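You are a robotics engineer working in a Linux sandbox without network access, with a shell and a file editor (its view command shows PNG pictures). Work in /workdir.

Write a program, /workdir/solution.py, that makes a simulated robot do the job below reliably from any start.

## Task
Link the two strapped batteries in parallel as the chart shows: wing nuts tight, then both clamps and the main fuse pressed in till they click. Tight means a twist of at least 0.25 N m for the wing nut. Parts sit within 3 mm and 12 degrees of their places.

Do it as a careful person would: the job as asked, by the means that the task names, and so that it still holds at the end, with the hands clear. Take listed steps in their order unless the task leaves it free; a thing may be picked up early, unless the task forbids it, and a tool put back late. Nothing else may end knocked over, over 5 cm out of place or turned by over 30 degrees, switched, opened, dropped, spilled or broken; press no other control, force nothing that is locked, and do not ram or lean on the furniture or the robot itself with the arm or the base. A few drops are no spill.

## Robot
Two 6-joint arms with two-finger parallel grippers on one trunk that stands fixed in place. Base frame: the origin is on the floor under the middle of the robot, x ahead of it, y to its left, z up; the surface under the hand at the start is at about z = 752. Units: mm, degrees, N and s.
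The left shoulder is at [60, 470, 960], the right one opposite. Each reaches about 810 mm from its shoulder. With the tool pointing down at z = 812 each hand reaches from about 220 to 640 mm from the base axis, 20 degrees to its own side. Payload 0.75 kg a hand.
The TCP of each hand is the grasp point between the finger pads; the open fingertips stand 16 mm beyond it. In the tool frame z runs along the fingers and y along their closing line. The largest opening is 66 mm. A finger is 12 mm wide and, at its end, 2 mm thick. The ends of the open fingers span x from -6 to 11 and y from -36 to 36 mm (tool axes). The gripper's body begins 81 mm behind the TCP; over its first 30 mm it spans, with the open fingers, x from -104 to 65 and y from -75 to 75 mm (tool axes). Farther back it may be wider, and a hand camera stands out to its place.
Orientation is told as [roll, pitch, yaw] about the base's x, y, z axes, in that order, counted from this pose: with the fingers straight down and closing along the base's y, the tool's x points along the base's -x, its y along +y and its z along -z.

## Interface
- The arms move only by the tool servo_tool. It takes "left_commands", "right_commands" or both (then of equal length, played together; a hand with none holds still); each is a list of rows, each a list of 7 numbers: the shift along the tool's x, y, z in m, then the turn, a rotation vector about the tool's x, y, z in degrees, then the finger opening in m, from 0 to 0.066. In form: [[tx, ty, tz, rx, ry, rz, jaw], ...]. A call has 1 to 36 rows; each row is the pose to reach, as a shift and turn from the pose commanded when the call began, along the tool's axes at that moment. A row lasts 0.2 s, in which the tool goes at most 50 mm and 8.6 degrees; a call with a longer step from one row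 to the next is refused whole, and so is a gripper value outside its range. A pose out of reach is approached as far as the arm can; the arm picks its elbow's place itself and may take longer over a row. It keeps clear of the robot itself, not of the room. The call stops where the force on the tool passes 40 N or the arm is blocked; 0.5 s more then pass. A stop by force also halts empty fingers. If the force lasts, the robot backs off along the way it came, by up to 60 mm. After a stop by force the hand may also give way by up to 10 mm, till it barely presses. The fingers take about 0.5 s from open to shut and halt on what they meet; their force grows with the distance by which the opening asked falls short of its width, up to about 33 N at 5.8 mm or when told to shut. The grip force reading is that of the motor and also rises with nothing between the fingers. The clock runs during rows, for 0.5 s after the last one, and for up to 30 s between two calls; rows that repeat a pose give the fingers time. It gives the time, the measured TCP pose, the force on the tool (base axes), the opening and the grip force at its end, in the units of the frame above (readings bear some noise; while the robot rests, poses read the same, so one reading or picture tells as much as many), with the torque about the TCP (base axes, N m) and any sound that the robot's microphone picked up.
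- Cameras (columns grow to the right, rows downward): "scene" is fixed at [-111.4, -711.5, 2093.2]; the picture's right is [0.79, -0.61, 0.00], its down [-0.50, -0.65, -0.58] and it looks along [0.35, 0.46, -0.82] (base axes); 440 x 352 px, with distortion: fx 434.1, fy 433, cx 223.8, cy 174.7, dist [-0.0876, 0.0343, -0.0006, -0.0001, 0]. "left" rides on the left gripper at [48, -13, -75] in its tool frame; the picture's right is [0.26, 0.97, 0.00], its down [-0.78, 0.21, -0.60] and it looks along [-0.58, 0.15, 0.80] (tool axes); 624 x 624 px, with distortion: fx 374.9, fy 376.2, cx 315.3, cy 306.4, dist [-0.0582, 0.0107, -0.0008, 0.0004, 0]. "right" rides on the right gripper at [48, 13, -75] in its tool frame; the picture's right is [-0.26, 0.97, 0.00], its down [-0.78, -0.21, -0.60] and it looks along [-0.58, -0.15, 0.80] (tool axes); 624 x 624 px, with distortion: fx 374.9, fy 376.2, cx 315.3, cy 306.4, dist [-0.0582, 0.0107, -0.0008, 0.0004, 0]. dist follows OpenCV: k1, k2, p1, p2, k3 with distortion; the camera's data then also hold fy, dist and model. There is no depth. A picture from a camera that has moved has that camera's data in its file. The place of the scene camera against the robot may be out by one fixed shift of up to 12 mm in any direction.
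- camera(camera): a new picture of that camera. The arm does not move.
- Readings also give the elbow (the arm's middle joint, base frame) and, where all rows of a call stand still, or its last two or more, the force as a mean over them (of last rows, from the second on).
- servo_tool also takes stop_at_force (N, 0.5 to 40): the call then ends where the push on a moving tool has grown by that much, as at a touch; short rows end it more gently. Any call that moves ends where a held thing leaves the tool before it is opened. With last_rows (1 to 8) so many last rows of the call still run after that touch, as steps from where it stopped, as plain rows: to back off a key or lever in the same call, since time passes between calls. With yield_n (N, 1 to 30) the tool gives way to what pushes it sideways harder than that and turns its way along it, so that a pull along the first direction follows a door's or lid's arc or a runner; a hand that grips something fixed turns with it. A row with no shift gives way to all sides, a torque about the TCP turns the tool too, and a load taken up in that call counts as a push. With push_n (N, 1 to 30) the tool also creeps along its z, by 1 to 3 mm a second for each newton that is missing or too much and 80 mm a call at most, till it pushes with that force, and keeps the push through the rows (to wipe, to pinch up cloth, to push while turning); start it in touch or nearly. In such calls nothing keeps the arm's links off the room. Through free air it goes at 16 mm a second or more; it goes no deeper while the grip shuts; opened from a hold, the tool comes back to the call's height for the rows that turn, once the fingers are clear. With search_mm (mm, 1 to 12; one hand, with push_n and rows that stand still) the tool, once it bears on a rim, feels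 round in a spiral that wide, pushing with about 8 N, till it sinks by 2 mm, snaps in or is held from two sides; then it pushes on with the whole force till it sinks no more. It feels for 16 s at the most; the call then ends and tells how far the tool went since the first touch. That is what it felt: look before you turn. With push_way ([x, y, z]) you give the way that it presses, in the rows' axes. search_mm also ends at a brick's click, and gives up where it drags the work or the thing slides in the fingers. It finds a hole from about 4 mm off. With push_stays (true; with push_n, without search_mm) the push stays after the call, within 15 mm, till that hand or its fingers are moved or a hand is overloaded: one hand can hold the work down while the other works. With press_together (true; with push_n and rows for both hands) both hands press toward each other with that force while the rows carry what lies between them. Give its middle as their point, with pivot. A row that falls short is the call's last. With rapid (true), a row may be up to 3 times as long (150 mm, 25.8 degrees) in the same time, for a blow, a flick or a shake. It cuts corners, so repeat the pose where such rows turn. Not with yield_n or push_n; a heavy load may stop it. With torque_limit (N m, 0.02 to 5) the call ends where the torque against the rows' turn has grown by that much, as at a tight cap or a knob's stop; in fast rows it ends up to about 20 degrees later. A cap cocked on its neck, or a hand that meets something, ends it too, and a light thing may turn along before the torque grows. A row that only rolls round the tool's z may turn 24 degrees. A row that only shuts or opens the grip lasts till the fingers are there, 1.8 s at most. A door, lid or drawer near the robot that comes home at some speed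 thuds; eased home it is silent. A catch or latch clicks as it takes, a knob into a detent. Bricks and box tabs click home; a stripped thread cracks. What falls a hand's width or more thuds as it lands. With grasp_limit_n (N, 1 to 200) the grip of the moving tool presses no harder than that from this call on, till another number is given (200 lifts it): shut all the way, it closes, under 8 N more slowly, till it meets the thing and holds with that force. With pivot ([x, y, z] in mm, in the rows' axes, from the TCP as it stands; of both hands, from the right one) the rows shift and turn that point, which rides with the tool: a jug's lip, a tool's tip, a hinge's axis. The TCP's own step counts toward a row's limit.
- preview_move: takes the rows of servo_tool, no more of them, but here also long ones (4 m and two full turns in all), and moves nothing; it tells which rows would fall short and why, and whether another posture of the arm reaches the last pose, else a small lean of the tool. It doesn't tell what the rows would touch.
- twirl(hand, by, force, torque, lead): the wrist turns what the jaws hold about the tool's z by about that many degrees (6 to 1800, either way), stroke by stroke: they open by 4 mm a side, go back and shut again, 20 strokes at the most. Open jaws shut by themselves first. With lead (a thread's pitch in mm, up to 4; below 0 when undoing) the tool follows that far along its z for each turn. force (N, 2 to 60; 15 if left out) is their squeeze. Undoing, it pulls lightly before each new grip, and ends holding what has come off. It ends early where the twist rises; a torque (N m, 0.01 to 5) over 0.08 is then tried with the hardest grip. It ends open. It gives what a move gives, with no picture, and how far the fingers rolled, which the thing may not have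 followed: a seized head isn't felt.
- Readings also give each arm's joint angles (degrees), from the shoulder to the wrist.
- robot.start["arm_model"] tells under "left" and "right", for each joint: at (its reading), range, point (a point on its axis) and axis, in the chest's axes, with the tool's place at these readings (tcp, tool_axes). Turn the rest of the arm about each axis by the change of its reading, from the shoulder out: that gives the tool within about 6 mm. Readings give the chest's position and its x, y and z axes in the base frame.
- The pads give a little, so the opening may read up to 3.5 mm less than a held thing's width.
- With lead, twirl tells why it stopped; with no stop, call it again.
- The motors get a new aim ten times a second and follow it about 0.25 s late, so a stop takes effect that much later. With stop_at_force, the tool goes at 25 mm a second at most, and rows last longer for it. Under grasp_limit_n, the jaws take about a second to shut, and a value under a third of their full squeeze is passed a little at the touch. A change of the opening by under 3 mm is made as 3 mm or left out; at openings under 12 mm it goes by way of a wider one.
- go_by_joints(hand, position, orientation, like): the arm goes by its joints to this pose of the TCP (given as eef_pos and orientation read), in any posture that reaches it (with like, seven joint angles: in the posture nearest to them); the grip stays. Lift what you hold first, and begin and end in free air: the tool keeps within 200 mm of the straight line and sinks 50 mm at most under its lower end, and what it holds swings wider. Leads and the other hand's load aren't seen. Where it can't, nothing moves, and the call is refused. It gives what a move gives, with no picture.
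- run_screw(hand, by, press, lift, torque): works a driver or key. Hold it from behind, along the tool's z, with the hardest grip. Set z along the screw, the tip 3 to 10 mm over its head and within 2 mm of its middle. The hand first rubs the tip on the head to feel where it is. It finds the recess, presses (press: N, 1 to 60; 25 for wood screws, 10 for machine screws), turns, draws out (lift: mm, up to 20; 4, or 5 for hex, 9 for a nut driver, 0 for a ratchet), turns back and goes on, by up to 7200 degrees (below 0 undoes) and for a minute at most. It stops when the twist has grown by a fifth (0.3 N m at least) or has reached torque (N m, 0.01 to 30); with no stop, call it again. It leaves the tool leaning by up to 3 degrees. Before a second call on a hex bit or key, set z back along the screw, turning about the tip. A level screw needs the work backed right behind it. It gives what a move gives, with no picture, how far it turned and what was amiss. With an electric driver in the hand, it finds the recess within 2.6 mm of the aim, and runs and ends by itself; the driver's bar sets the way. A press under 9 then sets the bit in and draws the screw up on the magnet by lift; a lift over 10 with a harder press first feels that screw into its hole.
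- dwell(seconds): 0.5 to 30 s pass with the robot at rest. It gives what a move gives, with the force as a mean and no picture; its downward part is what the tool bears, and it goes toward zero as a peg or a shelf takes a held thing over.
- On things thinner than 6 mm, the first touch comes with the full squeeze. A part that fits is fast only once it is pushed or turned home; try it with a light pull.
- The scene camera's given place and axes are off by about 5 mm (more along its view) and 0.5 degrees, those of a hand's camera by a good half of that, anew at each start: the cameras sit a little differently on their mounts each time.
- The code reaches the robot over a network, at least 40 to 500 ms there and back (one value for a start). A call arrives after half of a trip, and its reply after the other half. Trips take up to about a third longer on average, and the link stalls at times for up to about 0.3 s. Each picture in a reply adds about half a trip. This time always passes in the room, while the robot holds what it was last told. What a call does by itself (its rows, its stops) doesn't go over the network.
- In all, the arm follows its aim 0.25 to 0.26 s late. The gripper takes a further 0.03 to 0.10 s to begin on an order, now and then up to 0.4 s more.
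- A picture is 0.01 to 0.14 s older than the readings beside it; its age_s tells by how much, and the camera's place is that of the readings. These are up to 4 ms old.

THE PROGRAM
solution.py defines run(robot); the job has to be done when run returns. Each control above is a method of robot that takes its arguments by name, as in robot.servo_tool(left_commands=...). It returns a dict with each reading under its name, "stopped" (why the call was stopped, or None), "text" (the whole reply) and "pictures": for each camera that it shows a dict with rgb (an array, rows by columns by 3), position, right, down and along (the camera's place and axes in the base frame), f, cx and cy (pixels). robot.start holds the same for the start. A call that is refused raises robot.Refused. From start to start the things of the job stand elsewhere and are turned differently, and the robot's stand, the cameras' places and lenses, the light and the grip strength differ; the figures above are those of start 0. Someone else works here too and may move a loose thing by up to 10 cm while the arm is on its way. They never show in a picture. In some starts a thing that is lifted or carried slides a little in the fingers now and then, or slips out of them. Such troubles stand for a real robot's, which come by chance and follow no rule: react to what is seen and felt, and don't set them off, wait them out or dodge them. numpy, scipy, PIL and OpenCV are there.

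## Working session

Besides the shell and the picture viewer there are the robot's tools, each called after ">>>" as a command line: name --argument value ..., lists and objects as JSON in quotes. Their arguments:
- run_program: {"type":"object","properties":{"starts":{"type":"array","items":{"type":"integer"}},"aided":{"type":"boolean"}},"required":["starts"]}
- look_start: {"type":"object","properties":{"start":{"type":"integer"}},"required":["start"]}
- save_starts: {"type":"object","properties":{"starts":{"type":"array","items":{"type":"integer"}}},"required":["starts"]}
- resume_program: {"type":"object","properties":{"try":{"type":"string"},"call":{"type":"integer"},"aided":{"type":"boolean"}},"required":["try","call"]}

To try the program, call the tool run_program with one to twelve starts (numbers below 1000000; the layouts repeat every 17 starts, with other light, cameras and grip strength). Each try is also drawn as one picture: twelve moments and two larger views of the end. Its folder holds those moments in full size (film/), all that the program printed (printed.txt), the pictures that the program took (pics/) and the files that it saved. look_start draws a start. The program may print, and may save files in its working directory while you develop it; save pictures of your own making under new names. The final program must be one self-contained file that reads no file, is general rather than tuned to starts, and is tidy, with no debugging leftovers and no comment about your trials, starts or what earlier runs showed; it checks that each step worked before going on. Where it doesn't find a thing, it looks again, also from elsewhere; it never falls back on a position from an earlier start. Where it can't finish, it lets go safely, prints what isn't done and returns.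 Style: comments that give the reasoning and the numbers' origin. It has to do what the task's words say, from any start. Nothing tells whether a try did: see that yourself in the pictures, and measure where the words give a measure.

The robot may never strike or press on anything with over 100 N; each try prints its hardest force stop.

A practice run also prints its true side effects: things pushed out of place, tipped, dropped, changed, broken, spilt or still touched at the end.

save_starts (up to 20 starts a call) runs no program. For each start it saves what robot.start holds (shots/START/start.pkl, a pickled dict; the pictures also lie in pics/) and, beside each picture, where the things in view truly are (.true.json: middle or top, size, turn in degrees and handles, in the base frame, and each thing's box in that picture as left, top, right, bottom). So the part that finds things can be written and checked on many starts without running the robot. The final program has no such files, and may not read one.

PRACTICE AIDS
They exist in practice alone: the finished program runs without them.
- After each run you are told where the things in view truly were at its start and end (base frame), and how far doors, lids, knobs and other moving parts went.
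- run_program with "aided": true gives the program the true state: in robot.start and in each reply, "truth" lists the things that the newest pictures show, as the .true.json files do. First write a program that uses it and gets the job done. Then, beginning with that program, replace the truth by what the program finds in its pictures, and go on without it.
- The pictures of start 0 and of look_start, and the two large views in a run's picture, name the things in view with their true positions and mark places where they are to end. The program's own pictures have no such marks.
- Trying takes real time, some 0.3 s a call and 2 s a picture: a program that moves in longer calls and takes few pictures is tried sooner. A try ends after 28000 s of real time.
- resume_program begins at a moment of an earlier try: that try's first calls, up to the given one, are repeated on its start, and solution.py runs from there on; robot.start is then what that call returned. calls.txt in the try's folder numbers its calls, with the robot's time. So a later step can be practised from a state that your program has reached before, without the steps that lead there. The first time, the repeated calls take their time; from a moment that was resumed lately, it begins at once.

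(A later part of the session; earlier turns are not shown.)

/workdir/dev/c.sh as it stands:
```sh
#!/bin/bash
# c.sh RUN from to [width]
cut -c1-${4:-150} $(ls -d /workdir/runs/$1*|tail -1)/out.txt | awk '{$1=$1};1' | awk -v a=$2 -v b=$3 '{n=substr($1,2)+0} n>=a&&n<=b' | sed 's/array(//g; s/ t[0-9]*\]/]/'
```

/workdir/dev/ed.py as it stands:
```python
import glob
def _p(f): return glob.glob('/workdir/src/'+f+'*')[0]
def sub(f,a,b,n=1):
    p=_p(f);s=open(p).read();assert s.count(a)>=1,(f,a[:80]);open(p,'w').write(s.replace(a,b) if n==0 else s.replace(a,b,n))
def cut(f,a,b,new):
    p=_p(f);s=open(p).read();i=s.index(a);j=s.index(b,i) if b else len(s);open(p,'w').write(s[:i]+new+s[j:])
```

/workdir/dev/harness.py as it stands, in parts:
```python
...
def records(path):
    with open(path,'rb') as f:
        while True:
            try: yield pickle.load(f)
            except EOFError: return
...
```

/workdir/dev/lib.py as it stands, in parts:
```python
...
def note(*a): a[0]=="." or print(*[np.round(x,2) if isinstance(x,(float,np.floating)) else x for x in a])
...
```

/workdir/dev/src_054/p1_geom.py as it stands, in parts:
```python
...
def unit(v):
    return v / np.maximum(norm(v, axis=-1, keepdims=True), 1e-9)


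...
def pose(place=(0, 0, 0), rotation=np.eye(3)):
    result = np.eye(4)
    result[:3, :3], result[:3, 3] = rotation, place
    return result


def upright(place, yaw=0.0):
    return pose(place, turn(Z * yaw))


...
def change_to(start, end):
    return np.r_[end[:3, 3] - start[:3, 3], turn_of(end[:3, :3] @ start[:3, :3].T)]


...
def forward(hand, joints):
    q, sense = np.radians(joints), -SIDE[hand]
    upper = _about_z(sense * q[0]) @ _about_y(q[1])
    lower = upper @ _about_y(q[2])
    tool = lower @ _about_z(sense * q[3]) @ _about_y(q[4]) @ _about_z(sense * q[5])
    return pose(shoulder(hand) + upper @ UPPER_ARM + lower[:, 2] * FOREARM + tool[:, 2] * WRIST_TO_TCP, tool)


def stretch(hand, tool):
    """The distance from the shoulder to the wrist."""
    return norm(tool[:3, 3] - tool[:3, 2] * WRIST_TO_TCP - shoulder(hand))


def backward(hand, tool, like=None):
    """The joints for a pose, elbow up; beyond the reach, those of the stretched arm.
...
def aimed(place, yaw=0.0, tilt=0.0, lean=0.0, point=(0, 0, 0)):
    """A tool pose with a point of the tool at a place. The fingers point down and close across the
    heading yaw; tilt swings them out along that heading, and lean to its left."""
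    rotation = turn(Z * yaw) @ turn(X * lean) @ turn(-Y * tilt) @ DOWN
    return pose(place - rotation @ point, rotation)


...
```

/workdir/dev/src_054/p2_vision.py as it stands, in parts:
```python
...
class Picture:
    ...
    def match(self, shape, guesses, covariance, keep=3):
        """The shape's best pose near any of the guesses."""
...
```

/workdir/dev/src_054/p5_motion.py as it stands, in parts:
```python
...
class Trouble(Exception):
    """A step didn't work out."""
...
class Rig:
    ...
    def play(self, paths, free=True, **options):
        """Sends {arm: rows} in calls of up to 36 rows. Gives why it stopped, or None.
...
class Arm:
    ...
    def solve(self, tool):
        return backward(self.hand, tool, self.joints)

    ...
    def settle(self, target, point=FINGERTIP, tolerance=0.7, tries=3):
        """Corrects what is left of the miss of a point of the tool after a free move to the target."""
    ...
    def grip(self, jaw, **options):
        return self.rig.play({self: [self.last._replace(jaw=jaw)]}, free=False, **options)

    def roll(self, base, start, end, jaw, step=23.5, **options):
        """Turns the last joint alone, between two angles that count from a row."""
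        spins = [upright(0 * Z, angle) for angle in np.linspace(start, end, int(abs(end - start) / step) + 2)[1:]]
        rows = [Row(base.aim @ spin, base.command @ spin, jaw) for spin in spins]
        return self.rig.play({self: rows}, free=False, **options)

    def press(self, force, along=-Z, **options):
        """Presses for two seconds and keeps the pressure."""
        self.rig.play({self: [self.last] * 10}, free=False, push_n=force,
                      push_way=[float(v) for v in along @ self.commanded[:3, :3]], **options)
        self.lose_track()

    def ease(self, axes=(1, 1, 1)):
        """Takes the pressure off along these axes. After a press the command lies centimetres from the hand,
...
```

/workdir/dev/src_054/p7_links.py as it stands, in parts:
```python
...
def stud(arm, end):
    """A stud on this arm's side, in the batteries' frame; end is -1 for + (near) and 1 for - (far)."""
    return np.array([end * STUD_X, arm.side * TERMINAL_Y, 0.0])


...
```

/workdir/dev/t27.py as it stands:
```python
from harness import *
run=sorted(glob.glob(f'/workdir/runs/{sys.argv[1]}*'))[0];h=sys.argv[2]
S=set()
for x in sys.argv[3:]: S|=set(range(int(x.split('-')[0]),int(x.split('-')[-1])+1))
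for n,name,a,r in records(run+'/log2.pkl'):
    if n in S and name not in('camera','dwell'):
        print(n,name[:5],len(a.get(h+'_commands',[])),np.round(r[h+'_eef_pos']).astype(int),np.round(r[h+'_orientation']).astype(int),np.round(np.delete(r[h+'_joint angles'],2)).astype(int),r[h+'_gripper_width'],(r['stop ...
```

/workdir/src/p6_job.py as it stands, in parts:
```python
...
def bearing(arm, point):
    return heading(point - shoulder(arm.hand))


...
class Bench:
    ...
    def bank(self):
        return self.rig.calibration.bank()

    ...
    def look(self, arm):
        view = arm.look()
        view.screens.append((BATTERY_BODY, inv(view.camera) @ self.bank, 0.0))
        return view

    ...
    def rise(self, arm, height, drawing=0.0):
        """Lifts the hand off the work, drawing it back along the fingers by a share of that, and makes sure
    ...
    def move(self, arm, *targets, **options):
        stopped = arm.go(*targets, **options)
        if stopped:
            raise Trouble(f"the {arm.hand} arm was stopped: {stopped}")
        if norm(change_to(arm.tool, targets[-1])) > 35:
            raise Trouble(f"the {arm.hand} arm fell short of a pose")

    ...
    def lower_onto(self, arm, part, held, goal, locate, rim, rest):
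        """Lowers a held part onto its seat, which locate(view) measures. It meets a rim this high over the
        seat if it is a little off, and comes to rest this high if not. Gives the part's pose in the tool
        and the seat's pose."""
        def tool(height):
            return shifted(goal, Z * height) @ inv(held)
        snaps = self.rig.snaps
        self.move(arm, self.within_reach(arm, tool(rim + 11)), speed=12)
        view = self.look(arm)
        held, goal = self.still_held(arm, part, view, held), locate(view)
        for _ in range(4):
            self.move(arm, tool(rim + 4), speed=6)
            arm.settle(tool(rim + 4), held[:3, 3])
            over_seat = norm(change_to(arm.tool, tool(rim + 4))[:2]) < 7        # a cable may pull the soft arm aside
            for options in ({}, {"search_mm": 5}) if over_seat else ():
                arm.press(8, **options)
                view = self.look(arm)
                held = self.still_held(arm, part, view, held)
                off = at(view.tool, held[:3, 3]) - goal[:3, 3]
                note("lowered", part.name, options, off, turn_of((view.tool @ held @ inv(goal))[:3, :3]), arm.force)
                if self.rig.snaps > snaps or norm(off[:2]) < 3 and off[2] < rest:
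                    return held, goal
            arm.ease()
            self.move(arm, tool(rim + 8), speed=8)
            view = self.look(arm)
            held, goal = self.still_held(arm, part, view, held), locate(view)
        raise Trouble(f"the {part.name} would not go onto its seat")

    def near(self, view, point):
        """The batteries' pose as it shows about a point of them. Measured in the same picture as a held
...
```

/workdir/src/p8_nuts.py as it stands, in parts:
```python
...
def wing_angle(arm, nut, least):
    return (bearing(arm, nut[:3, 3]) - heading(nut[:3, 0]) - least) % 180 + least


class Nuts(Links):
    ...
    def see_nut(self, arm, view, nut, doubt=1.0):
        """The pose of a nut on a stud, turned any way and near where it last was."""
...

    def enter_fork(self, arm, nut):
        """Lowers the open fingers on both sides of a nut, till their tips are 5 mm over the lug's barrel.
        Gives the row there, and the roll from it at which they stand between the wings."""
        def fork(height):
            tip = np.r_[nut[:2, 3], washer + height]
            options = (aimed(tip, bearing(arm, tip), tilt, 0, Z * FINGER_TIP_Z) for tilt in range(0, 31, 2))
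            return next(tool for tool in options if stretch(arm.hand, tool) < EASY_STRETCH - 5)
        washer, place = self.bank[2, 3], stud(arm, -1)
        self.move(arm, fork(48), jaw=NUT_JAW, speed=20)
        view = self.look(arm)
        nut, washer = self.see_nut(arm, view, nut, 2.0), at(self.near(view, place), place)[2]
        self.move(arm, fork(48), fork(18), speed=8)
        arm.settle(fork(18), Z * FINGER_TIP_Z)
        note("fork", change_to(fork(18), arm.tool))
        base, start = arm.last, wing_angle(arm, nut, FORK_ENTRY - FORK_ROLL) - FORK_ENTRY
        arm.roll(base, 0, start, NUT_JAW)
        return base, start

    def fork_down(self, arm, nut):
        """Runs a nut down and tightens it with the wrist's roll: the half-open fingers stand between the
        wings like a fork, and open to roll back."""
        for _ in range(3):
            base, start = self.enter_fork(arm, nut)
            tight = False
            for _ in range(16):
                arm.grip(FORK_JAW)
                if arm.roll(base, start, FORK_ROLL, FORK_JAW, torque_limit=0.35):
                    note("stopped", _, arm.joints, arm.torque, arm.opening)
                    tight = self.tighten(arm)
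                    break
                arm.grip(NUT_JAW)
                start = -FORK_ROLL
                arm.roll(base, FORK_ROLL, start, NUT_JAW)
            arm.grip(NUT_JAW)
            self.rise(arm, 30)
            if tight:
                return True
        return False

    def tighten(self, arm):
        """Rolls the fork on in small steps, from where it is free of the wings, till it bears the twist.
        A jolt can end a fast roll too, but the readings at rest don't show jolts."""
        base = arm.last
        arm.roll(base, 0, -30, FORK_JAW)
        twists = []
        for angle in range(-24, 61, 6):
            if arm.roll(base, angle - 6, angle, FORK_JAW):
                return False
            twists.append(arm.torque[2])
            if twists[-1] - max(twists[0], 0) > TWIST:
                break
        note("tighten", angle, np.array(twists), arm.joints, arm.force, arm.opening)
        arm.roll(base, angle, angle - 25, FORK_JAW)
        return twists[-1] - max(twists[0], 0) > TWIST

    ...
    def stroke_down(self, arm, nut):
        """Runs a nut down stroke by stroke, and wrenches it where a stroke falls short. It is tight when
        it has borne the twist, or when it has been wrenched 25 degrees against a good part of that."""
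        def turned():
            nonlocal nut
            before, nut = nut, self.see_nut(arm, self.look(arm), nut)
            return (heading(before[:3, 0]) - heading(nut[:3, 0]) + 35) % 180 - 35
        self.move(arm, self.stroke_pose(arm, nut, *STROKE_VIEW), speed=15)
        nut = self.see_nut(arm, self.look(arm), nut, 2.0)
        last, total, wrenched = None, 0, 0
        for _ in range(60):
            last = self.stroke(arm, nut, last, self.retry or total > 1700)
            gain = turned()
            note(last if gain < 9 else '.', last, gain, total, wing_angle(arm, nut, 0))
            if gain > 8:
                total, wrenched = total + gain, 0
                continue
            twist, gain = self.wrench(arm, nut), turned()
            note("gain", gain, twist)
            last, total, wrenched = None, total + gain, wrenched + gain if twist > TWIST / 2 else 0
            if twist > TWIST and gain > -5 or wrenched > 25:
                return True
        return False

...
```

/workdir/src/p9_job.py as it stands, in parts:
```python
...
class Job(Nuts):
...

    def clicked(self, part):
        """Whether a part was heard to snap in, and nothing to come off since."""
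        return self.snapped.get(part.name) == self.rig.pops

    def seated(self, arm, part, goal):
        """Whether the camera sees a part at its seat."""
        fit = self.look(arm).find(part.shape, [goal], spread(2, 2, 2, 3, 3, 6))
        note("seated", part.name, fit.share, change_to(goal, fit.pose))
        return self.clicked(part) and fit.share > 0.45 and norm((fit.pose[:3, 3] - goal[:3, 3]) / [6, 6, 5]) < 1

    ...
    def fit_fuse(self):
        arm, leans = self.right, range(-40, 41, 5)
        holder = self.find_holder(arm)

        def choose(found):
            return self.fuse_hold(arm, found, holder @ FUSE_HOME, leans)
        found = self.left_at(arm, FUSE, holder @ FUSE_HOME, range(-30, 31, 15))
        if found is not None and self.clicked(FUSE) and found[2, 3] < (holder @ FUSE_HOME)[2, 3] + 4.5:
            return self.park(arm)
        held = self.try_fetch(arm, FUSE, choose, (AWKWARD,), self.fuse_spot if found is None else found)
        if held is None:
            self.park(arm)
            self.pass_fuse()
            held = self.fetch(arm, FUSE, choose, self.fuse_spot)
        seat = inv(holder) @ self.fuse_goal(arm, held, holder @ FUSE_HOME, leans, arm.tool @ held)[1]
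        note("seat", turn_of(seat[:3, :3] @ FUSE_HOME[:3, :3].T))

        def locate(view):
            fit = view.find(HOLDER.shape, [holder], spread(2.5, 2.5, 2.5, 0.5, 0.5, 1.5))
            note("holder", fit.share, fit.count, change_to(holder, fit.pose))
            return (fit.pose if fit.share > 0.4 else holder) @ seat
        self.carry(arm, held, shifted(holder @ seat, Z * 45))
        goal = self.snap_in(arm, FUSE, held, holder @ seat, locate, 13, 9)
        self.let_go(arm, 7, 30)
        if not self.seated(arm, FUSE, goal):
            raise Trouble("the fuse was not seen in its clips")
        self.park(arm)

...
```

View /workdir/view/a.png

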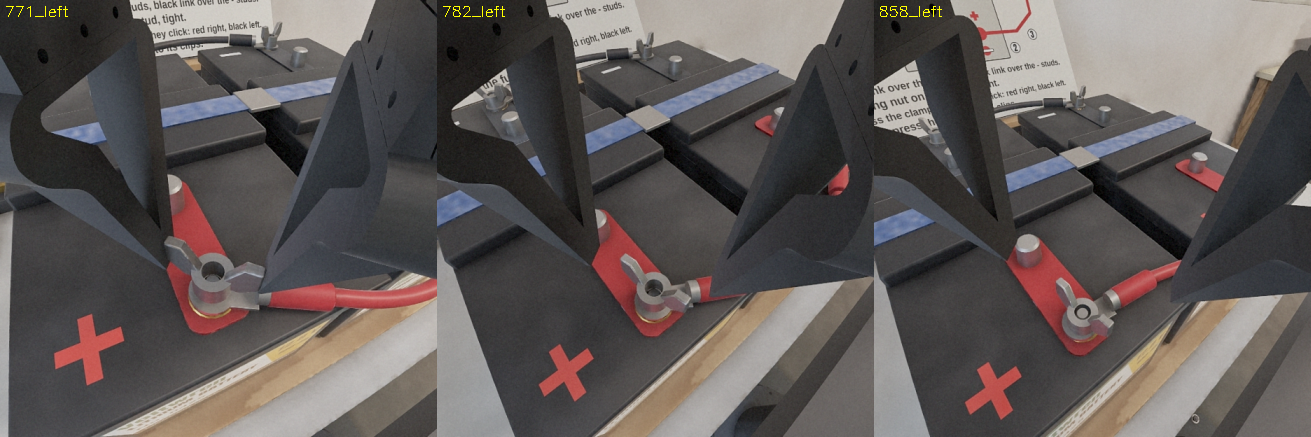

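```bash
cd /workdir; cat > dev/t61.py <<'F'
from harness import *
for run in sorted(glob.glob(f'/workdir/runs/{sys.argv[1]}*')):
    R=[x for x in records(run+'/log2.pkl')];out=[]
    for h in('right','left'):
        I=[i for i,(n,name,a,r) in enumerate(R) if a and 'torque_limit' in a and h+'_commands' in a]
        if not I: continue
        P=np.array([R[i][3][h+'_eef_pos'] for i in range(I[0]-3,I[-1]+1)])
        z=P[:,2]-P[0,2];d=norm(P[:,:2]-P[0,:2],axis=1)
        out.append(f'{h[0]} x{P[0,0]:.0f} n{len(I)} z1 {z[3]:.1f} zmid {z[len(z)//2]:.1f} zend {z[-1]:.1f} zmin {z.min():.1f} side {d.max():.0f}')
    print(run[-3:],' | '.join(out))
F
cd dev; python t61.py 055; python t61.py 050; grep -n "WING_TOP\|^SLEEVE\|BARREL" ../src/p3* | head
```

```text
200 r x336 n13 z1 -2.8 zmid -5.1 zend -6.3 zmin -6.6 side 6 | l x334 n13 z1 -1.5 zmid -3.7 zend -4.1 zmin -4.1 side 6
201 r x333 n13 z1 0.2 zmid -2.1 zend 0.0 zmin -3.5 side 6 | l x341 n13 z1 1.9 zmid 2.7 zend 2.0 zmin 0.0 side 4
202 r x385 n13 z1 -4.1 zmid -5.6 zend -3.2 zmin -6.8 side 4 | l x381 n13 z1 0.8 zmid 0.1 zend -0.3 zmin -0.6 side 4
t36 r x334 n13 z1 0.7 zmid 0.6 zend 0.4 zmin 0.0 side 4 | l x330 n13 z1 1.1 zmid 5.4 zend 7.9 zmin 0.0 side 3
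t37 r x328 n13 z1 1.7 zmid 1.8 zend 1.6 zmin 0.0 side 5 | l x338 n13 z1 0.2 zmid 3.4 zend 4.9 zmin 0.0 side 3
t38 
t41 r x287 n13 z1 -1.3 zmid -0.2 zend 2.2 zmin -1.3 side 6 | l x286 n13 z1 -0.5 zmid -0.7 zend -0.8 zmin -1.1 side 4
t43 r x288 n13 z1 -3.3 zmid -4.8 zend -5.5 zmin -6.4 side 5 | l x287 n13 z1 -2.2 zmid -3.8 zend -2.9 zmin -4.4 side 25
t44 r x331 n13 z1 -3.3 zmid -6.1 zend -2.4 zmin -8.8 side 11 | l x336 n13 z1 -1.3 zmid -3.7 zend -3.4 zmin -4.0 side 4
t45 r x335 n13 z1 -3.0 zmid -4.0 zend -3.6 zmin -4.2 side 6 | l x334 n13 z1 2.8 zmid 4.1 zend 5.2 zmin 0.0 side 4
t46 r x339 n13 z1 1.2 zmid 0.2 zend 0.1 zmin -0.2 side 5 | l x336 n15 z1 -1.7 zmid -4.2 zend -3.4 zmin -5.0 side 23
69:HUB_RADIUS, HUB_HEIGHT, WING_TIP, WING_TOP, WING_HALF = 8.5, 11.2, 18.9, 22.9, 1.9
70:NUT_MIDDLE = Z * WING_TOP / 2
77:    wing = ((5.3, HUB_HEIGHT), (12.0, WING_TOP), (WING_TIP, WING_TOP), (18.65, 11.55), (7.0, 1.3))
154:                           pose(Z * WING_TOP, turn(X * 180)), pose(Z * 6.4, turn(Y * 49)))]Traceback (most recent call last):
  File "/workdir/dev/t61.py", line 7, in <module>
    P=np.array([R[i][3][h+'_eef_pos'] for i in range(I[0]-3,I[-1]+1)])
                ~~~~~~~^^^^^^^^^^^^^^
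KeyError: 'left_eef_pos'
Traceback (most recent call last):
  File "/workdir/dev/t61.py", line 7, in <module>
    P=np.array([R[i][3][h+'_eef_pos'] for i in range(I[0]-3,I[-1]+1)])
                ~~~~~~~^^^^^^^^^^^^^^
KeyError: 'left_eef_pos'
```

```bash
cd /workdir/dev; sed -i "s/for i in range(I\[0\]-3,I\[-1\]+1)\])/for i in range(I[0]-3,I[-1]+1) if h+'_eef_pos' in R[i][3]])/" t61.py; python t61.py 055 | tail -9; python t61.py 050 | tail -4; grep -h "\] fork" ../runs/055*/out.txt | cut -d' ' -f3- | tr -s ' ' | cut -d' ' -f2-5 | tr '\n' ';'; sed -n 40,68p ../src/p3*
```

```text
203 r x283 n13 z1 -1.9 zmid -3.6 zend -3.8 zmin -4.4 side 3 | l x276 n17 z1 1.2 zmid 6.7 zend 0.7 zmin -0.8 side 4
204 r x286 n13 z1 -0.9 zmid -2.1 zend -2.8 zmin -3.7 side 5 | l x280 n13 z1 2.1 zmid 3.6 zend 3.4 zmin 0.0 side 4
205 r x337 n13 z1 0.5 zmid 0.0 zend 0.8 zmin -0.5 side 4 | l x332 n13 z1 -0.2 zmid -1.6 zend -1.6 zmin -1.8 side 4
206 r x334 n13 z1 0.5 zmid 0.6 zend 0.9 zmin 0.0 side 5 | l x330 n14 z1 -2.7 zmid -5.5 zend -4.0 zmin -6.0 side 30
207 r x328 n13 z1 0.7 zmid 0.8 zend 0.7 zmin 0.0 side 4 | l x338 n13 z1 -0.2 zmid -1.2 zend -1.6 zmin -1.6 side 4
208 r x382 n13 z1 -0.2 zmid -1.2 zend -1.1 zmin -2.7 side 4 | l x384 n13 z1 0.4 zmid 0.5 zend 0.0 zmin 0.0 side 4
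209 r x284 n13 z1 1.1 zmid -0.8 zend -0.5 zmin -1.4 side 5 | l x290 n13 z1 1.7 zmid 0.8 zend 0.6 zmin 0.0 side 3
210 r x286 n13 z1 0.9 zmid -0.4 zend -0.9 zmin -1.1 side 3 | l x283 n13 z1 0.4 zmid 1.5 zend 2.8 zmin 0.0 side 4
211 r x287 n13 z1 0.2 zmid -1.3 zend -1.7 zmin -2.4 side 5 | l x286 n15 z1 -1.9 zmid -4.4 zend -4.9 zmin -5.8 side 30
t47 r x335 n13 z1 -3.5 zmid -4.8 zend -5.2 zmin -5.9 side 3 | l x333 n14 z1 -2.0 zmid -5.4 zend 0.4 zmin -5.4 side 26
t48 r x332 n13 z1 -0.1 zmid 1.1 zend 2.7 zmin -3.3 side 8 | l x342 n14 z1 0.1 zmid -0.6 zend -0.1 zmin -2.4 side 17
t49 
t50 r x281 n13 z1 0.3 zmid 0.3 zend 0.3 zmin -0.1 side 4 | l x276 n13 z1 0.1 zmid 0.2 zend 0.0 zmin -0.6 side 3
[ 0.07 0.23 0.34;[ 0.36 -0.11 -0.49;[-0.5 0.04 -0.53 0.03;[-0.97 -0.31 -1.22 0.95;[ 0.04 -0.11 -0.45;[ 0.09 0.03 -0.43;[ 0.38 -0.36 0.02;[-0.69 -0.41 0.02 -0.12;[-0.79 -0.27 0.59 -0.08;[ 0.32 0.22 -0.03;[ 0.33 0.85 -0.76;[ 0.21 -0.16 0.08;[ 0.06 0.12 -0.58;[-0.8 -0.13 -0.3 -0.83;[ 0.45 0.19 0.22;[-1.42 -0.4 -0.92 -0.71;[-0.24 0.14 0.01 0.37;[-0.45 0.01 0.45 -0.37;[-0.55 0.44 -1.1 -0.3;[ 0.48 -0.48 -1.62;[-0.47 -0.17 -0.8 0.74;[-0.02 -0.57 -0.59 -0.45;[ 0.06 -0.17 0.02;[-0.72 0.39 -0.05 0.05;[ 0.21 0.51 -0.28;    shape = Shape()
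    far, near = (np.array([x, 0, FINGER_TIP_Z]) for x in FINGER_TIP_X)
    far_root, near_root = far + [-14.7, 4.0, -40], near + [8.0, 18.1, -40]
    wedge = np.array([far, near, far + 2.6 * (far_root - far), near + 1.5 * (near_root - near),
                      near + [9.2, 5.6, -56], far + [-38, 45, -104], near + [9, 45, -104], near + [9, 10, -104]])
    bulge = box((0, near[0] + 12), (6, 42), (-40, -85))
    for mirror in ([1, 1, 1], [1, -1, 1]):
        def put(points):
            return (points + Y * opening / 2) * mirror
        for a, b, out in ((far, near, Z), (far, far_root, -X - Y), (near + 0.3 * Y, near_root, X + Y)):
            shape.line(put(a + 0.05 * (b - a)), put(b - 0.05 * (b - a)), out * mirror, DARK, step=2.0)
        shape.block(put(wedge), HIDDEN, HIDDEN).block(put(bulge), HIDDEN, HIDDEN)
    return shape


# A ring lug: under the ring's middle, with x toward the cable.
LUG_PLATE, SLEEVE_AXIS, SLEEVE_RADIUS, SLEEVE_X = 1.8, 5.8, 6.45, (24.3, 52.3)


def lug_shape(kind):
    start, end = (np.array([x, 0, SLEEVE_AXIS]) for x in SLEEVE_X)
    shape = Shape(2.0).rim(Z * LUG_PLATE, Z, 10.6, ANY, ANY, arc=(42, 318))
    shape.rim(Z * LUG_PLATE, Z, 4.65, ANY, ANY, wall=-1, step=1.5)
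    shape.mark(rectangle(9, 19, -6.8, 6.8, LUG_PLATE), ANY, [0, 2])
    shape.cone(start - 5.3 * X, start, 6.0, 6.0, ANY).cone(start, end, SLEEVE_RADIUS, SLEEVE_RADIUS, kind)
    return shape.rim(start, -X, SLEEVE_RADIUS, kind, kind, step=1.5).rim(end, X, SLEEVE_RADIUS, kind, HIDDEN, step=1.5)


# A wing nut: under its hole, with x along the wings.
```

```bash
cd /workdir; for r in runs/055*; do echo -n "${r: -3}: "; grep -h "\] press\|== the .* clamp\|== the fuse\|heard" $r/out.txt | sed 's/.*== the red.*/R/; s/.*== the black.*/B/; s/.*== the fuse.*/F/; s/.*heard: \(.*\)/(\1)/; s/.*\] press \([0-9]*\).*/\1/' | tr '\n' ' '; echo; done; dev/c.sh 055_start200 845 900 150 | grep -v '\] \.' | head -30
```

```text
200: R 16 (snap) 23 B B 16 (snap) 23 F (snap) 16 
201: R 16 (snap) 23 B (snap) 16 F 16 (snap) 23 
202: R 16 (snap) 23 B (snap) 16 F 16 (snap) 23 
203: R 16 (snap) 23 B (snap) 16 F F (snap) 16 
204: R 16 (snap) 23 B 16 (snap) 23 F 16 (snap) 23 
205: R 16 (snap) 23 B (snap) 16 F (snap) 16 
206: R 16 (snap) 23 B (snap) 16 F (snap) 16 
207: R 16 (snap) 23 B 16 (snap) 23 F (snap) 16 
208: R 16 (snap) 23 B 16 (snap) 23 F (snap) 16 
209: R 16 (snap) 23 B 16 (snap) 23 F (snap) 16 
210: R 16 (snap) 23 B (snap) 16 F 16 (snap) 23 
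211: R 16 (snap) 23 B 16 (snap) 23 F 16 (snap) 23 
[846] near 0.48 60 [-0.14 2.21 0.66]
[851] < servo_tool left hand out of reach, approached as far as the arm can: row 1 (row 1: the arm is stretched; short by 7.0 mm and 0.0 degre
[853] < servo_tool left hand out of reach, approached as far as the arm can: row 1 (row 1: the arm is stretched; short by 6.0 mm and 0.0 degre
[855] < servo_tool left hand out of reach, approached as far as the arm can: row 1 (row 1: the arm is stretched; short by 6.0 mm and 0.0 degre
[859] held 0.6 48 [-1.97 0.34 -1.69 -2.37 -8.01 -1.42] 30.6
[859] near 0.52 62 [-0. 2.37 1.07]
[864] < servo_tool left hand out of reach, approached as far as the arm can: row 1 (row 1: the arm is stretched; short by 12.0 mm and 0.0 degr
[865] < servo_tool left hand out of reach, approached as far as the arm can: row 1 (row 1: the arm is stretched; short by 7.0 mm and 0.0 degre
[866] < servo_tool left hand out of reach, approached as far as the arm can: row 1 (row 1: the arm is stretched; short by 7.0 mm and 0.0 degre
[867] < servo_tool left hand out of reach, approached as far as the arm can: row 1 (row 1: the arm is stretched; short by 6.0 mm and 0.0 degre
[868] < servo_tool left hand out of reach, approached as far as the arm can: row 1 (row 1: the arm is stretched; short by 5.0 mm and 0.0 degre
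[869] < servo_tool left hand out of reach, approached as far as the arm can: row 1 (row 1: the arm is stretched; short by 4.0 mm and 0.0 degre
[872] held 0.61 49 [-2.48 0.07 0.02 0.25 -6.28 -0.31] 30.6
[872] near 0.59 72 [0.75 2.38 1.21]
[873] Trouble with the black clamp: the left arm fell short of a pose.
[874] not risen [15.98 14.36 -8.36 0.95 0.24 1.31] [16.7 -5.6 2. ]
[875] not risen [-11.95 -3.73 -8.41 1.33 2.4 -0.52] [ 9.8 -2.1 0.7]
[886] not risen [ -4.52 -0.67 -14.31 -0.47 1.5 0.46] [ 0. -0.3 -3. ]
[888] == the black clamp
[891] left at black clamp 0.23 22.58 [ -5.18 -2.41 2.09 -2.09 -2.3 -61.68]
[894] scan black clamp [(0.72, [717., 568., 743.])), (0.63, [714., 567., 745.])), (0.35, [689., 555., 738.]))]
[897] again black clamp 0.59 53 [-5.9 -2. 5.3 0.2 -1.1 1.1]
[897] askew 0.89 78 [ -4.4 -3.2 7.4 1.4 -13.7 -4.2]
[900] take 0.92 84.24 [-0.36 -0.21 0.12 0.23 -0.03 0.14]
```

```bash
cd /workdir; dev/c.sh 055_start200 826 846 150 | head -14; python dev/t27.py 055_start200 left 838-873 | cut -c1-110 | head -24
```

```text
[826] take 0.9 81.69 [-0.28 0.27 -0.17 -0.41 -0.73 0.18]
[827] at grasp [ 1.12 1.3 0.72 0.06 -0.05 -0.17] [-7.4 49.4 73.5 -4.5 30.7 12.4] [-5.6 -0.8 1. ]
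[835] held 0.82 68 [ -5.58 0.22 3.48 -0.24 -16.48 -1.47] 30.6
[835] near 0.45 52 [1.06 2.01 1.44]
[835] near 0.46 53 [1.16 2.26 1.54]
[846] near 0.48 60 [-0.14 2.21 0.66]
838 servo 1 [542 126 971] [ -2 -11 -77] [ 32  55  18   9 100 -43] 30.6  
839 servo 1 [540 126 971] [ -2 -11 -77] [ 32  56  18   9 101 -43] 30.6  
840 servo 1 [539 126 971] [ -2 -11 -77] [ 32  56  18   9 101 -43] 30.6  
841 servo 1 [538 127 971] [ -3 -10 -77] [ 32  57  15  10 102 -43] 30.6  
842 servo 1 [538 127 971] [ -3 -10 -77] [ 32  57  15  10 103 -43] 30.6  
843 servo 1 [538 127 971] [ -3 -10 -77] [ 32  57  14  10 103 -43] 30.6  
844 servo 2 [540 126 979] [ -2 -11 -77] [ 32  57  13   9 103 -42] 30.6  
847 servo 1 [539 129 969] [ -2  -9 -77] [ 33  56  18   8 101 -42] 30.6  
848 servo 1 [539 130 968] [ -2  -9 -77] [ 33  57  15   8 103 -42] 30.6  
849 servo 1 [539 130 968] [ -2  -9 -77] [ 33  57  15   8 103 -42] 30.6  
850 servo 1 [539 130 968] [ -2  -9 -77] [ 33  57  15   8 103 -42] 30.6  
851 servo 1 [538 131 968] [ -2  -9 -77] [ 33  58  13   8 104 -42] 30.6  OOR
852 servo 1 [537 132 968] [ -3  -9 -77] [ 33  58  12   8 105 -42] 30.6  
853 servo 1 [537 132 968] [ -3  -8 -77] [ 33  59  12   8 105 -42] 30.6  OOR
854 servo 1 [537 132 968] [ -3  -9 -78] [ 32  59  11   8 106 -43] 30.6  
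855 servo 1 [537 132 968] [ -3  -9 -78] [ 32  59  11   8 106 -43] 30.6  OOR
856 servo 1 [536 133 965] [ -3  -8 -78] [ 32  58  14   8 105 -43] 30.6  
857 servo 3 [534 130 977] [ -2  -9 -77] [ 33  57  14   8 104 -42] 30.6  
860 servo 2 [526 141 963] [ -3  -3 -78] [ 34  58  14   4 108 -44] 30.9  
861 servo 1 [526 141 963] [ -3  -2 -78] [ 34  58  13   4 109 -44] 30.6  
862 servo 1 [525 141 963] [ -3  -2 -78] [ 34  58  13   4 109 -43] 30.6  
863 servo 1 [525 141 963] [ -3  -2 -78] [ 34  58  13   4 109 -43] 30.6  
864 servo 1 [525 141 963] [ -3  -2 -78] [ 34  58  13   4 109 -43] 30.6  OOR
865 servo 1 [525 142 963] [ -3  -2 -78] [ 34  58  13   4 109 -43] 30.6  OOR
```

```bash
cd /workdir; cat > /tmp/e.py <<'F'
import sys; sys.path.insert(0,'/workdir/dev')
from ed import *
sub('p5','''    def press(self, force, along=-Z, **options):''','''    def resist_creep(self, row, joints, angle):
        """A rolling wrist shakes the shoulder and the elbow through their dead bands, by up to 8 mm at the
        hand. Leads a row (now rolled by an angle) twice as far against their drift from these joints."""
        drift = (self.solve(self.read) - joints) * [0, 1, 1, 0, 0, 0]
        command = backward(self.hand, row.command, joints)
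        lead = forward(self.hand, command - 2 * np.clip(drift, -0.8, 0.8)) @ inv(forward(self.hand, command))
        row, spin = row._replace(command=lead @ row.command), upright(0 * Z, angle)
        self.rig.play({self: [Row(row.aim @ spin, row.command @ spin, self.jaw)]}, free=False)
        return row

    def press(self, force, along=-Z, **options):''')
cut('p8','    def enter_fork','    def tighten','''    def enter_fork(self, arm, nut):
        """Lowers the open fingers on both sides of a nut, till their tips are midway between the top of the
        lug's sleeve and that of the seated wings. Gives the roll at which they stand between the wings."""
        def fork(height):
            tip = np.r_[nut[:2, 3], washer + height]
            options = (aimed(tip, bearing(arm, tip), tilt, 0, Z * FINGER_TIP_Z) for tilt in range(0, 31, 2))
            return next(tool for tool in options if stretch(arm.hand, tool) < EASY_STRETCH - 5)
        washer, place = self.bank[2, 3], stud(arm, -1)
        self.move(arm, fork(48), jaw=NUT_JAW, speed=20)
        view = self.look(arm)
        nut, washer = self.see_nut(arm, view, nut, 2.0), at(self.near(view, place), place)[2]
        self.move(arm, fork(48), fork(19), speed=8)
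        arm.settle(fork(19), Z * FINGER_TIP_Z)
        note("fork", change_to(fork(19), arm.tool))
        return wing_angle(arm, nut, FORK_ENTRY - FORK_ROLL) - FORK_ENTRY

    def fork_down(self, arm, nut):
        """Runs a nut down and tightens it with the wrist's roll: the half-open fingers stand between the
        wings like a fork, and open to roll back."""
        for _ in range(3):
            start = self.enter_fork(arm, nut)
            entry, joints, tight = arm.last, arm.solve(arm.read), False
            arm.roll(entry, 0, start, NUT_JAW)
            for _ in range(16):
                base = arm.resist_creep(entry, joints, start)
                arm.grip(FORK_JAW)
                if arm.roll(base, start, FORK_ROLL, FORK_JAW, torque_limit=0.35):
                    note("stopped", _, arm.joints, arm.torque, arm.opening)
                    tight = self.tighten(arm)
                    break
                arm.grip(NUT_JAW)
                start = -FORK_ROLL
                arm.roll(base, FORK_ROLL, start, NUT_JAW)
            arm.grip(NUT_JAW)
            self.rise(arm, 30)
            if tight:
                return True
        return False

''')
cut('p9','''        snaps = self.rig.snaps
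        for _ in range(2):''','    def clicked','''        def push(force):
            # A hand that is led straight down pushes outward as well, as its joints give.
            arm.ease((1, 1, 0))
            arm.press(force, unit(-Z - 0.15 * way(bearing(arm, goal[:3, 3]))))
            note("press", force, arm.force, arm.tool[:3, 3], arm.opening)
        snaps = self.rig.snaps
        for _ in range(2):
            held, goal = self.lower_onto(arm, part, held, goal, locate, rim, rest)
            for force in PUSHES:
                if self.rig.snaps == snaps:
                    push(force)
            if self.rig.snaps > snaps:
                self.snapped[part.name] = self.rig.pops
                push(PUSHES[1])                                     # the snap may come 3 mm short of home
                arm.ease()
                return goal
            arm.ease()
        raise Trouble(f"the {part.name} did not click")

''')
sub('p9','''        return self.clicked(part) and fit.share > 0.45 and norm((fit.pose[:3, 3] - goal[:3, 3]) / [6, 6, 5]) < 1''',
'''        off = fit.pose[:3, 3] - goal[:3, 3]
        return self.clicked(part) and fit.share > 0.45 and norm(off) < 6 and off[2] < 2.7''')
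sub('p9','(holder @ FUSE_HOME)[2, 3] + 4.5','(holder @ FUSE_HOME)[2, 3] + 3')
F
python /tmp/e.py; cat > dev/t62.py <<'F'
# overtravel of each nut: true yaw at engagement minus true yaw at the end (mod 180)
from harness import *
import re
for run in sorted(glob.glob(f'/workdir/runs/{sys.argv[1]}*')):
    T=[(n,r['truth']) for n,name,a,r in records(run+'/log2.pkl') if name=='camera' and r.get('truth')]
    E=[int(re.match(r'\[(\d+)',l)[1]) for l in open(run+'/out.txt') if 'engage from' in l];out=[]
    for e in E:
        tr=[t for n,t in T if n<=e][-1]
        c=[t for t in tr if t['name']=='wing nut' and 941<t['centre'][2]<950]
        if not c: out.append('?');continue
        c=c[0];L=[t for n,tt in T for t in tt if n>e and t['name']=='wing nut' and norm(np.array(t['centre'][:2])-c['centre'][:2])<6]
        out.append(f"{(c['yaw']-L[0]['yaw'])%180:3.0f}/{(c['yaw']-L[-1]['yaw']+40)%180-40:4.0f}")
    print(run[-3:],' | '.join(out))
F
cd dev; python t62.py 055
```

```text
200  29/  70 |  30/  43 |  30/  85 |  30/  39
201  29/  36 |  29/  37 |  30/  37 |  30/  45
202  29/  35 |  30/  38 |  30/  40 |  29/  45
203  30/  48 |  29/  38 |  29/  56 |  30/  45
204  29/  72 |  30/  40 |  29/  37 |  30/  50
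205  30/  41 |  30/  50 |  30/  55 |  30/  48
206  30/  55 |  30/  45 |  30/  36 |  30/  65
207  30/  38 |  30/  46 |  30/  29 |  29/  59
208  30/  30 |  30/  42 |  29/  35 |  30/  52
209  29/  33 |  30/  52 |  30/  38 |  30/  65
210  30/  32 |  30/  50 |  30/  54 |  30/  38
211  30/  34 |  30/  49 |  30/  41 |  30/  36
```

```bash
cd /workdir; for s in 207 208 209 210; do echo "# $s"; grep -h "== the nut\|wrench\|\] gain\|tighten" runs/055_start$s/out.txt | cut -d' ' -f3- | cut -c1-110; done
```

```text
# 207
== the nut on the right - stud
wrench [-27, 27] a 51.55 from -40.45 to -23.45
gain 13.67 0.09
wrench [-27, 27] a 94.28 from -25.72 to 4.28
gain 16.44 0.5
== the nut on the right + stud
tighten 24 [0.06 0.04 0.04 0.05 0.08 0.06 0.09 0.26 1.12] [44.1 10.2 96.7  5.6 73.7 -1.1] [ 2.6 -0.6 -3. ] 26.
== the nut on the left - stud
wrench [-27, 27] a 82.0 from -27.0 to 3.0
gain 22.2 0.55
== the nut on the left + stud
tighten 18 [0.05 0.06 0.05 0.06 0.06 0.03 0.11 1.07] [ 58.5  37.8  53.   -0.7  90.3 -11.3] [-0.8 -1.2  3.5] 26
# 208
== the nut on the right - stud
wrench [-15, 15] a 57.74 from -31.0 to -17.26
gain 10.39 0.07
wrench [-15, 15] a 59.48 from -31.0 to -15.52
gain 3.64 -0.02
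wrench [-15, 15] a 62.9 from -29.1 to -12.1
gain 13.1 0.16
wrench [-15, 15] a 77.56 from -15.0 to 2.56
gain 12.94 0.26
wrench [-15, 15] a 92.67 from -15.0 to 15.0
gain 12.05 0.63
== the nut on the right + stud
tighten 18 [0.03 0.07 0.05 0.07 0.06 0.06 0.11 1.01] [52.6 39.5 49.3  2.7 88.5 -8.1] [3.6 0.9 0.5] 26.4
== the nut on the left - stud
wrench [-27, 27] a 88.05 from -27.0 to 3.0
gain 24.14 0.72
== the nut on the left + stud
tighten 24 [0.04 0.04 0.07 0.04 0.03 0.07 0.05 0.04 0.65] [43.7 18.3 85.6 -1.1 74.4 -2. ] [-0.6  0.  -0.1] 26.
# 209
== the nut on the right - stud
wrench [-27, 27] a 48.9 from -43.0 to -26.1
gain 13.75 0.13
wrench [-27, 27] a 46.96 from -43.0 to -28.04
gain 9.4 0.04
wrench [-27, 27] a 46.55 from -43.0 to -28.45
gain 10.07 -0.06
wrench [-27, 27] a 85.96 from -27.0 to 3.0
gain 20.73 0.49
== the nut on the right + stud
tighten 12 [0.04 0.   0.03 0.06 0.01 0.07 0.84] [61.9 29.2 68.4  1.4 83.1  6.9] [-0.3 -2.2  2.8] 26.9
== the nut on the left - stud
wrench [-27, 27] a 86.26 from -27.0 to 3.0
gain 27.25 0.3
== the nut on the left + stud
tighten 24 [0.07 0.03 0.06 0.06 0.05 0.05 0.04 0.05 1.12] [ 52.6   7.9 100.2  -1.8  75.8 -19.7] [-3.   0.2 -2.
# 210
== the nut on the right - stud
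wrench [-27, 27] a 84.82 from -27.0 to 3.0
gain 19.72 0.52
== the nut on the right + stud
tighten 24 [0.02 0.02 0.01 0.02 0.03 0.04 0.09 0.11 1.18] [62.3 29.5 67.5  0.2 84.1  1. ] [ 0.2 -2.4  0.8] 26.
== the nut on the left - stud
wrench [-27, 27] a 54.26 from -37.74 to -20.74
gain 14.02 0.07
wrench [-27, 27] a 107.23 from -12.77 to 17.23
gain 21.6 0.85
== the nut on the left + stud
tighten 12 [0.06 0.05 0.03 0.06 0.02 0.09 0.89] [ 51.5   4.9 103.4   2.6  70.3  11.5] [ 0.4 -2.8 -1.2] 26.3
```

```bash
cd /workdir; cat runs/050*/out.txt runs/055*/out.txt | grep -h "\] wrench\|\] gain" | awk '/wrench/{for(i=1;i<=NF;i++) if($i=="a") a=$(i+1); lim=$4 $5} /gain/{printf "%.0f %s g%.0f t%s\n",a,lim,$4,$5}' | sort -n | awk '$1>=72' | tr '\n' ';'
```

```text
72 [-27,27] g16 t0.07;72 [-27,27] g20 t0.08;77 [-21,21] g23 t0.44;78 [-15,15] g13 t0.26;79 [-15,15] g14 t0.28;80 [-27,27] g25 t0.56;82 [-27,27] g17 t0.24;82 [-27,27] g18 t0.41;82 [-27,27] g22 t0.55;83 [-15,15] g19 t0.41;84 [-15,15] g26 t0.75;84 [-27,27] g16 t0.3;84 [-27,27] g19 t0.54;84 [-27,27] g22 t0.64;85 [-27,27] g20 t0.52;85 [-27,27] g21 t0.59;85 [-27,27] g21 t0.62;85 [-27,27] g25 t0.68;86 [-27,27] g20 t0.64;86 [-27,27] g21 t0.49;86 [-27,27] g25 t0.88;86 [-27,27] g27 t0.3;87 [-15,15] g24 t0.8;87 [-27,27] g29 t0.48;88 [-27,27] g23 t0.57;88 [-27,27] g24 t0.72;88 [-27,27] g27 t0.48;89 [-21,21] g18 t0.63;89 [-27,27] g18 t0.38;89 [-27,27] g22 t0.55;90 [-27,27] g20 t0.57;90 [-27,27] g22 t0.51;92 [-27,27] g21 t0.29;92 [-27,27] g24 t0.14;93 [-15,15] g12 t0.63;94 [-27,27] g16 t0.5;96 [-27,27] g19 t0.52;98 [-21,21] g13 t0.64;98 [-27,27] g12 t0.47;100 [-27,27] g12 t0.54;100 [-27,27] g42 t1.09;101 [-27,27] g27 t0.89;102 [-27,27] g29 t0.91;103 [-27,27] g9 t0.61;104 [-27,27] g24 t0.9;105 [-27,27] g26 t0.97;107 [-27,27] g14 t0.62;107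 [-27,27] g22 t0.85;107 [-27,27] g6 t0.47;108 [-27,27] g45 t1.12;111 [-21,21] g52 t1.41;111 [-27,27] g50 t1.34;114 [-27,27] g33 t1.01;115 [-27,27] g0 t0.68;115 [-27,27] g31 t0.94;116 [-27,27] g1 t0.61;117 [-27,27] g5 t0.96;220 [-21,21] g27 t0.05;223 [-23,23] g28 t0.09;228 [-15,15] g10 t-0.05;230 [-15,15] g23 t-0.07;
```

```bash
cd /workdir; cat > /tmp/e.py <<'F'
import sys; sys.path.insert(0,'/workdir/dev')
from ed import *
sub('p8','''it has borne the twist, or when it has been wrenched 25 degrees against a good part of that."""''','''it has borne the twist, or has been wrenched on by 12 degrees from where it bore half of that."""''')
sub('p8','last, total, wrenched = None, 0, 0','last, total, gains = None, 0, []')
sub('p8','total, wrenched = total + gain, 0','total, gains = total + gain, []')
sub('p8','last, total, wrenched = None, total + gain, wrenched + gain if twist > TWIST / 2 else 0','last, total, gains = None, total + gain, gains + [gain] if twist > TWIST / 2 else []')
sub('p8','or wrenched > 25:','or sum(gains[1:]) > 12:')
F
python /tmp/e.py; dev/c.sh 055_start208 165 215 170 | grep -v '\] \.' | head -24; dev/c.sh 055_start203 385 398 170 | grep -v '\] \.'; python dev/t27.py 055_start203 right 388-396 | cut -c1-110
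```

```text
[168] near 0.5 49 [-1.93 -0.51 -3.48]
[168] ring [-15.65 -5.47 19.24] [ -0.48 -14.58 0.36] [ 31.1 52.1 44.2 42.5 32.8 -63.3] 580.76
[173] near 0.51 36 [-3.05 -1.66 -3.24]
[173] ring [ 1.02 2.02 11.1 ] [ 0.39 -15.07 0.26] [ 30.8 58. 34.8 40.6 34.7 -60.4] 592.9
[180] near 0.54 41 [-3.08 -1.73 -2.88]
[180] ring [-0.34 0.79 12.18] [ 0.15 -14.98 0.22] [ 30.9 57.2 36.1 40.7 34.3 -60.8] 591.37
[186] near 0.53 37 [-3.23 -2.06 -3.1 ]
[186] ring [ 0.13 2.1 11.49] [ 0.15 -15. 0.19] [ 31. 57.4 35.9 40.6 34.1 -60.6] 591.69
[193] near 0.55 39 [-3.17 -1.72 -3.23]
[193] ring [-1.21 0.73 11.84] [ 0.51 -15.55 0.58] [ 30.9 56.3 38.4 42.6 32.5 -63.1] 588.78
[200] near 0.51 28 [-1.39 0.04 -3.73]
[200] ring [ 0.05 0.21 10.48] [ 0.71 -15.74 -0.17] [ 31.1 56.8 38. 42.5 31.4 -62.6] 589.27
[206] near 0.6 51 [-1.21 -0.03 -3.3 ]
[206] ring on 0.45 40.45 [-1.45 -0.69 -0.83] 0.75
[207] Trouble with the black link: a black lug is not on its stud.
[207] == the black link
[210] ring on 0.56 66.19 [-0.18 -1.03 2.74] 0.08
[214] near 0.6 51 [-1.32 -0.24 -3.19]
[214] ring on 0.5 35.31 [-0.08 -0.58 -2.58] 0.78
[385] poke poke 0.6 2138.36 91.29
[385] wrench [-27, 27] a 91.29 from -27.0 to 3.0
[391] shut 32.2 [-0.71 0.64 -0.71 -0.33 0.25 0.01] [-3. -3.5 1.6] [-0.02 0.03 0.25]
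[392] swung 33.3 [ 0.86 0.43 -1.62 1.87 -0.15 3.89] [ 1.2 -3.4 0.3] [-0.23 0.01 0.7 ]
[395] < servo_tool right hand out of reach, approached as far as the arm can: row 1 (row 1: the arm can't take that pose from this posture; short by 16.0 mm and 5.
[395] Trouble with the nut on the right - stud: the right arm fell short of a pose.
[398] == the nut on the right - stud
388 servo 4 [ 548 -128  951] [ -6 -54  68] [ 26  26  91  63  30 -86] 51.8  
389 servo 1 [ 547 -128  950] [ -6 -54  68] [ 26  26  91  64  30 -86] 51.8  
390 servo 1 [ 546 -129  948] [ -6 -53  67] [ 26  26  91  63  30 -85] 51.8  
391 servo 1 [ 546 -128  948] [ -6 -53  67] [ 27  26  91  63  29 -86] 32.2  
392 servo 15 [ 546 -124  956] [ -4 -58  40] [ 35  22  98  34   1 -36] 33.3  
393 servo 1 [ 543 -119  957] [ -1 -59  38] [ 36  22  98  33   1 -34] 46.6  
394 servo 3 [ 544 -120  981] [  1 -60  37] [ 35  20  98  57   3 -58] 46.2  
395 servo 2 [ 543 -119  984] [  1 -60  37] [ 35  20  98  57   4 -58] 46.2  OOR
396 servo 1 [ 543 -119  983] [  1 -60  38] [ 35  20  98  54   4 -55] 60.2  
```

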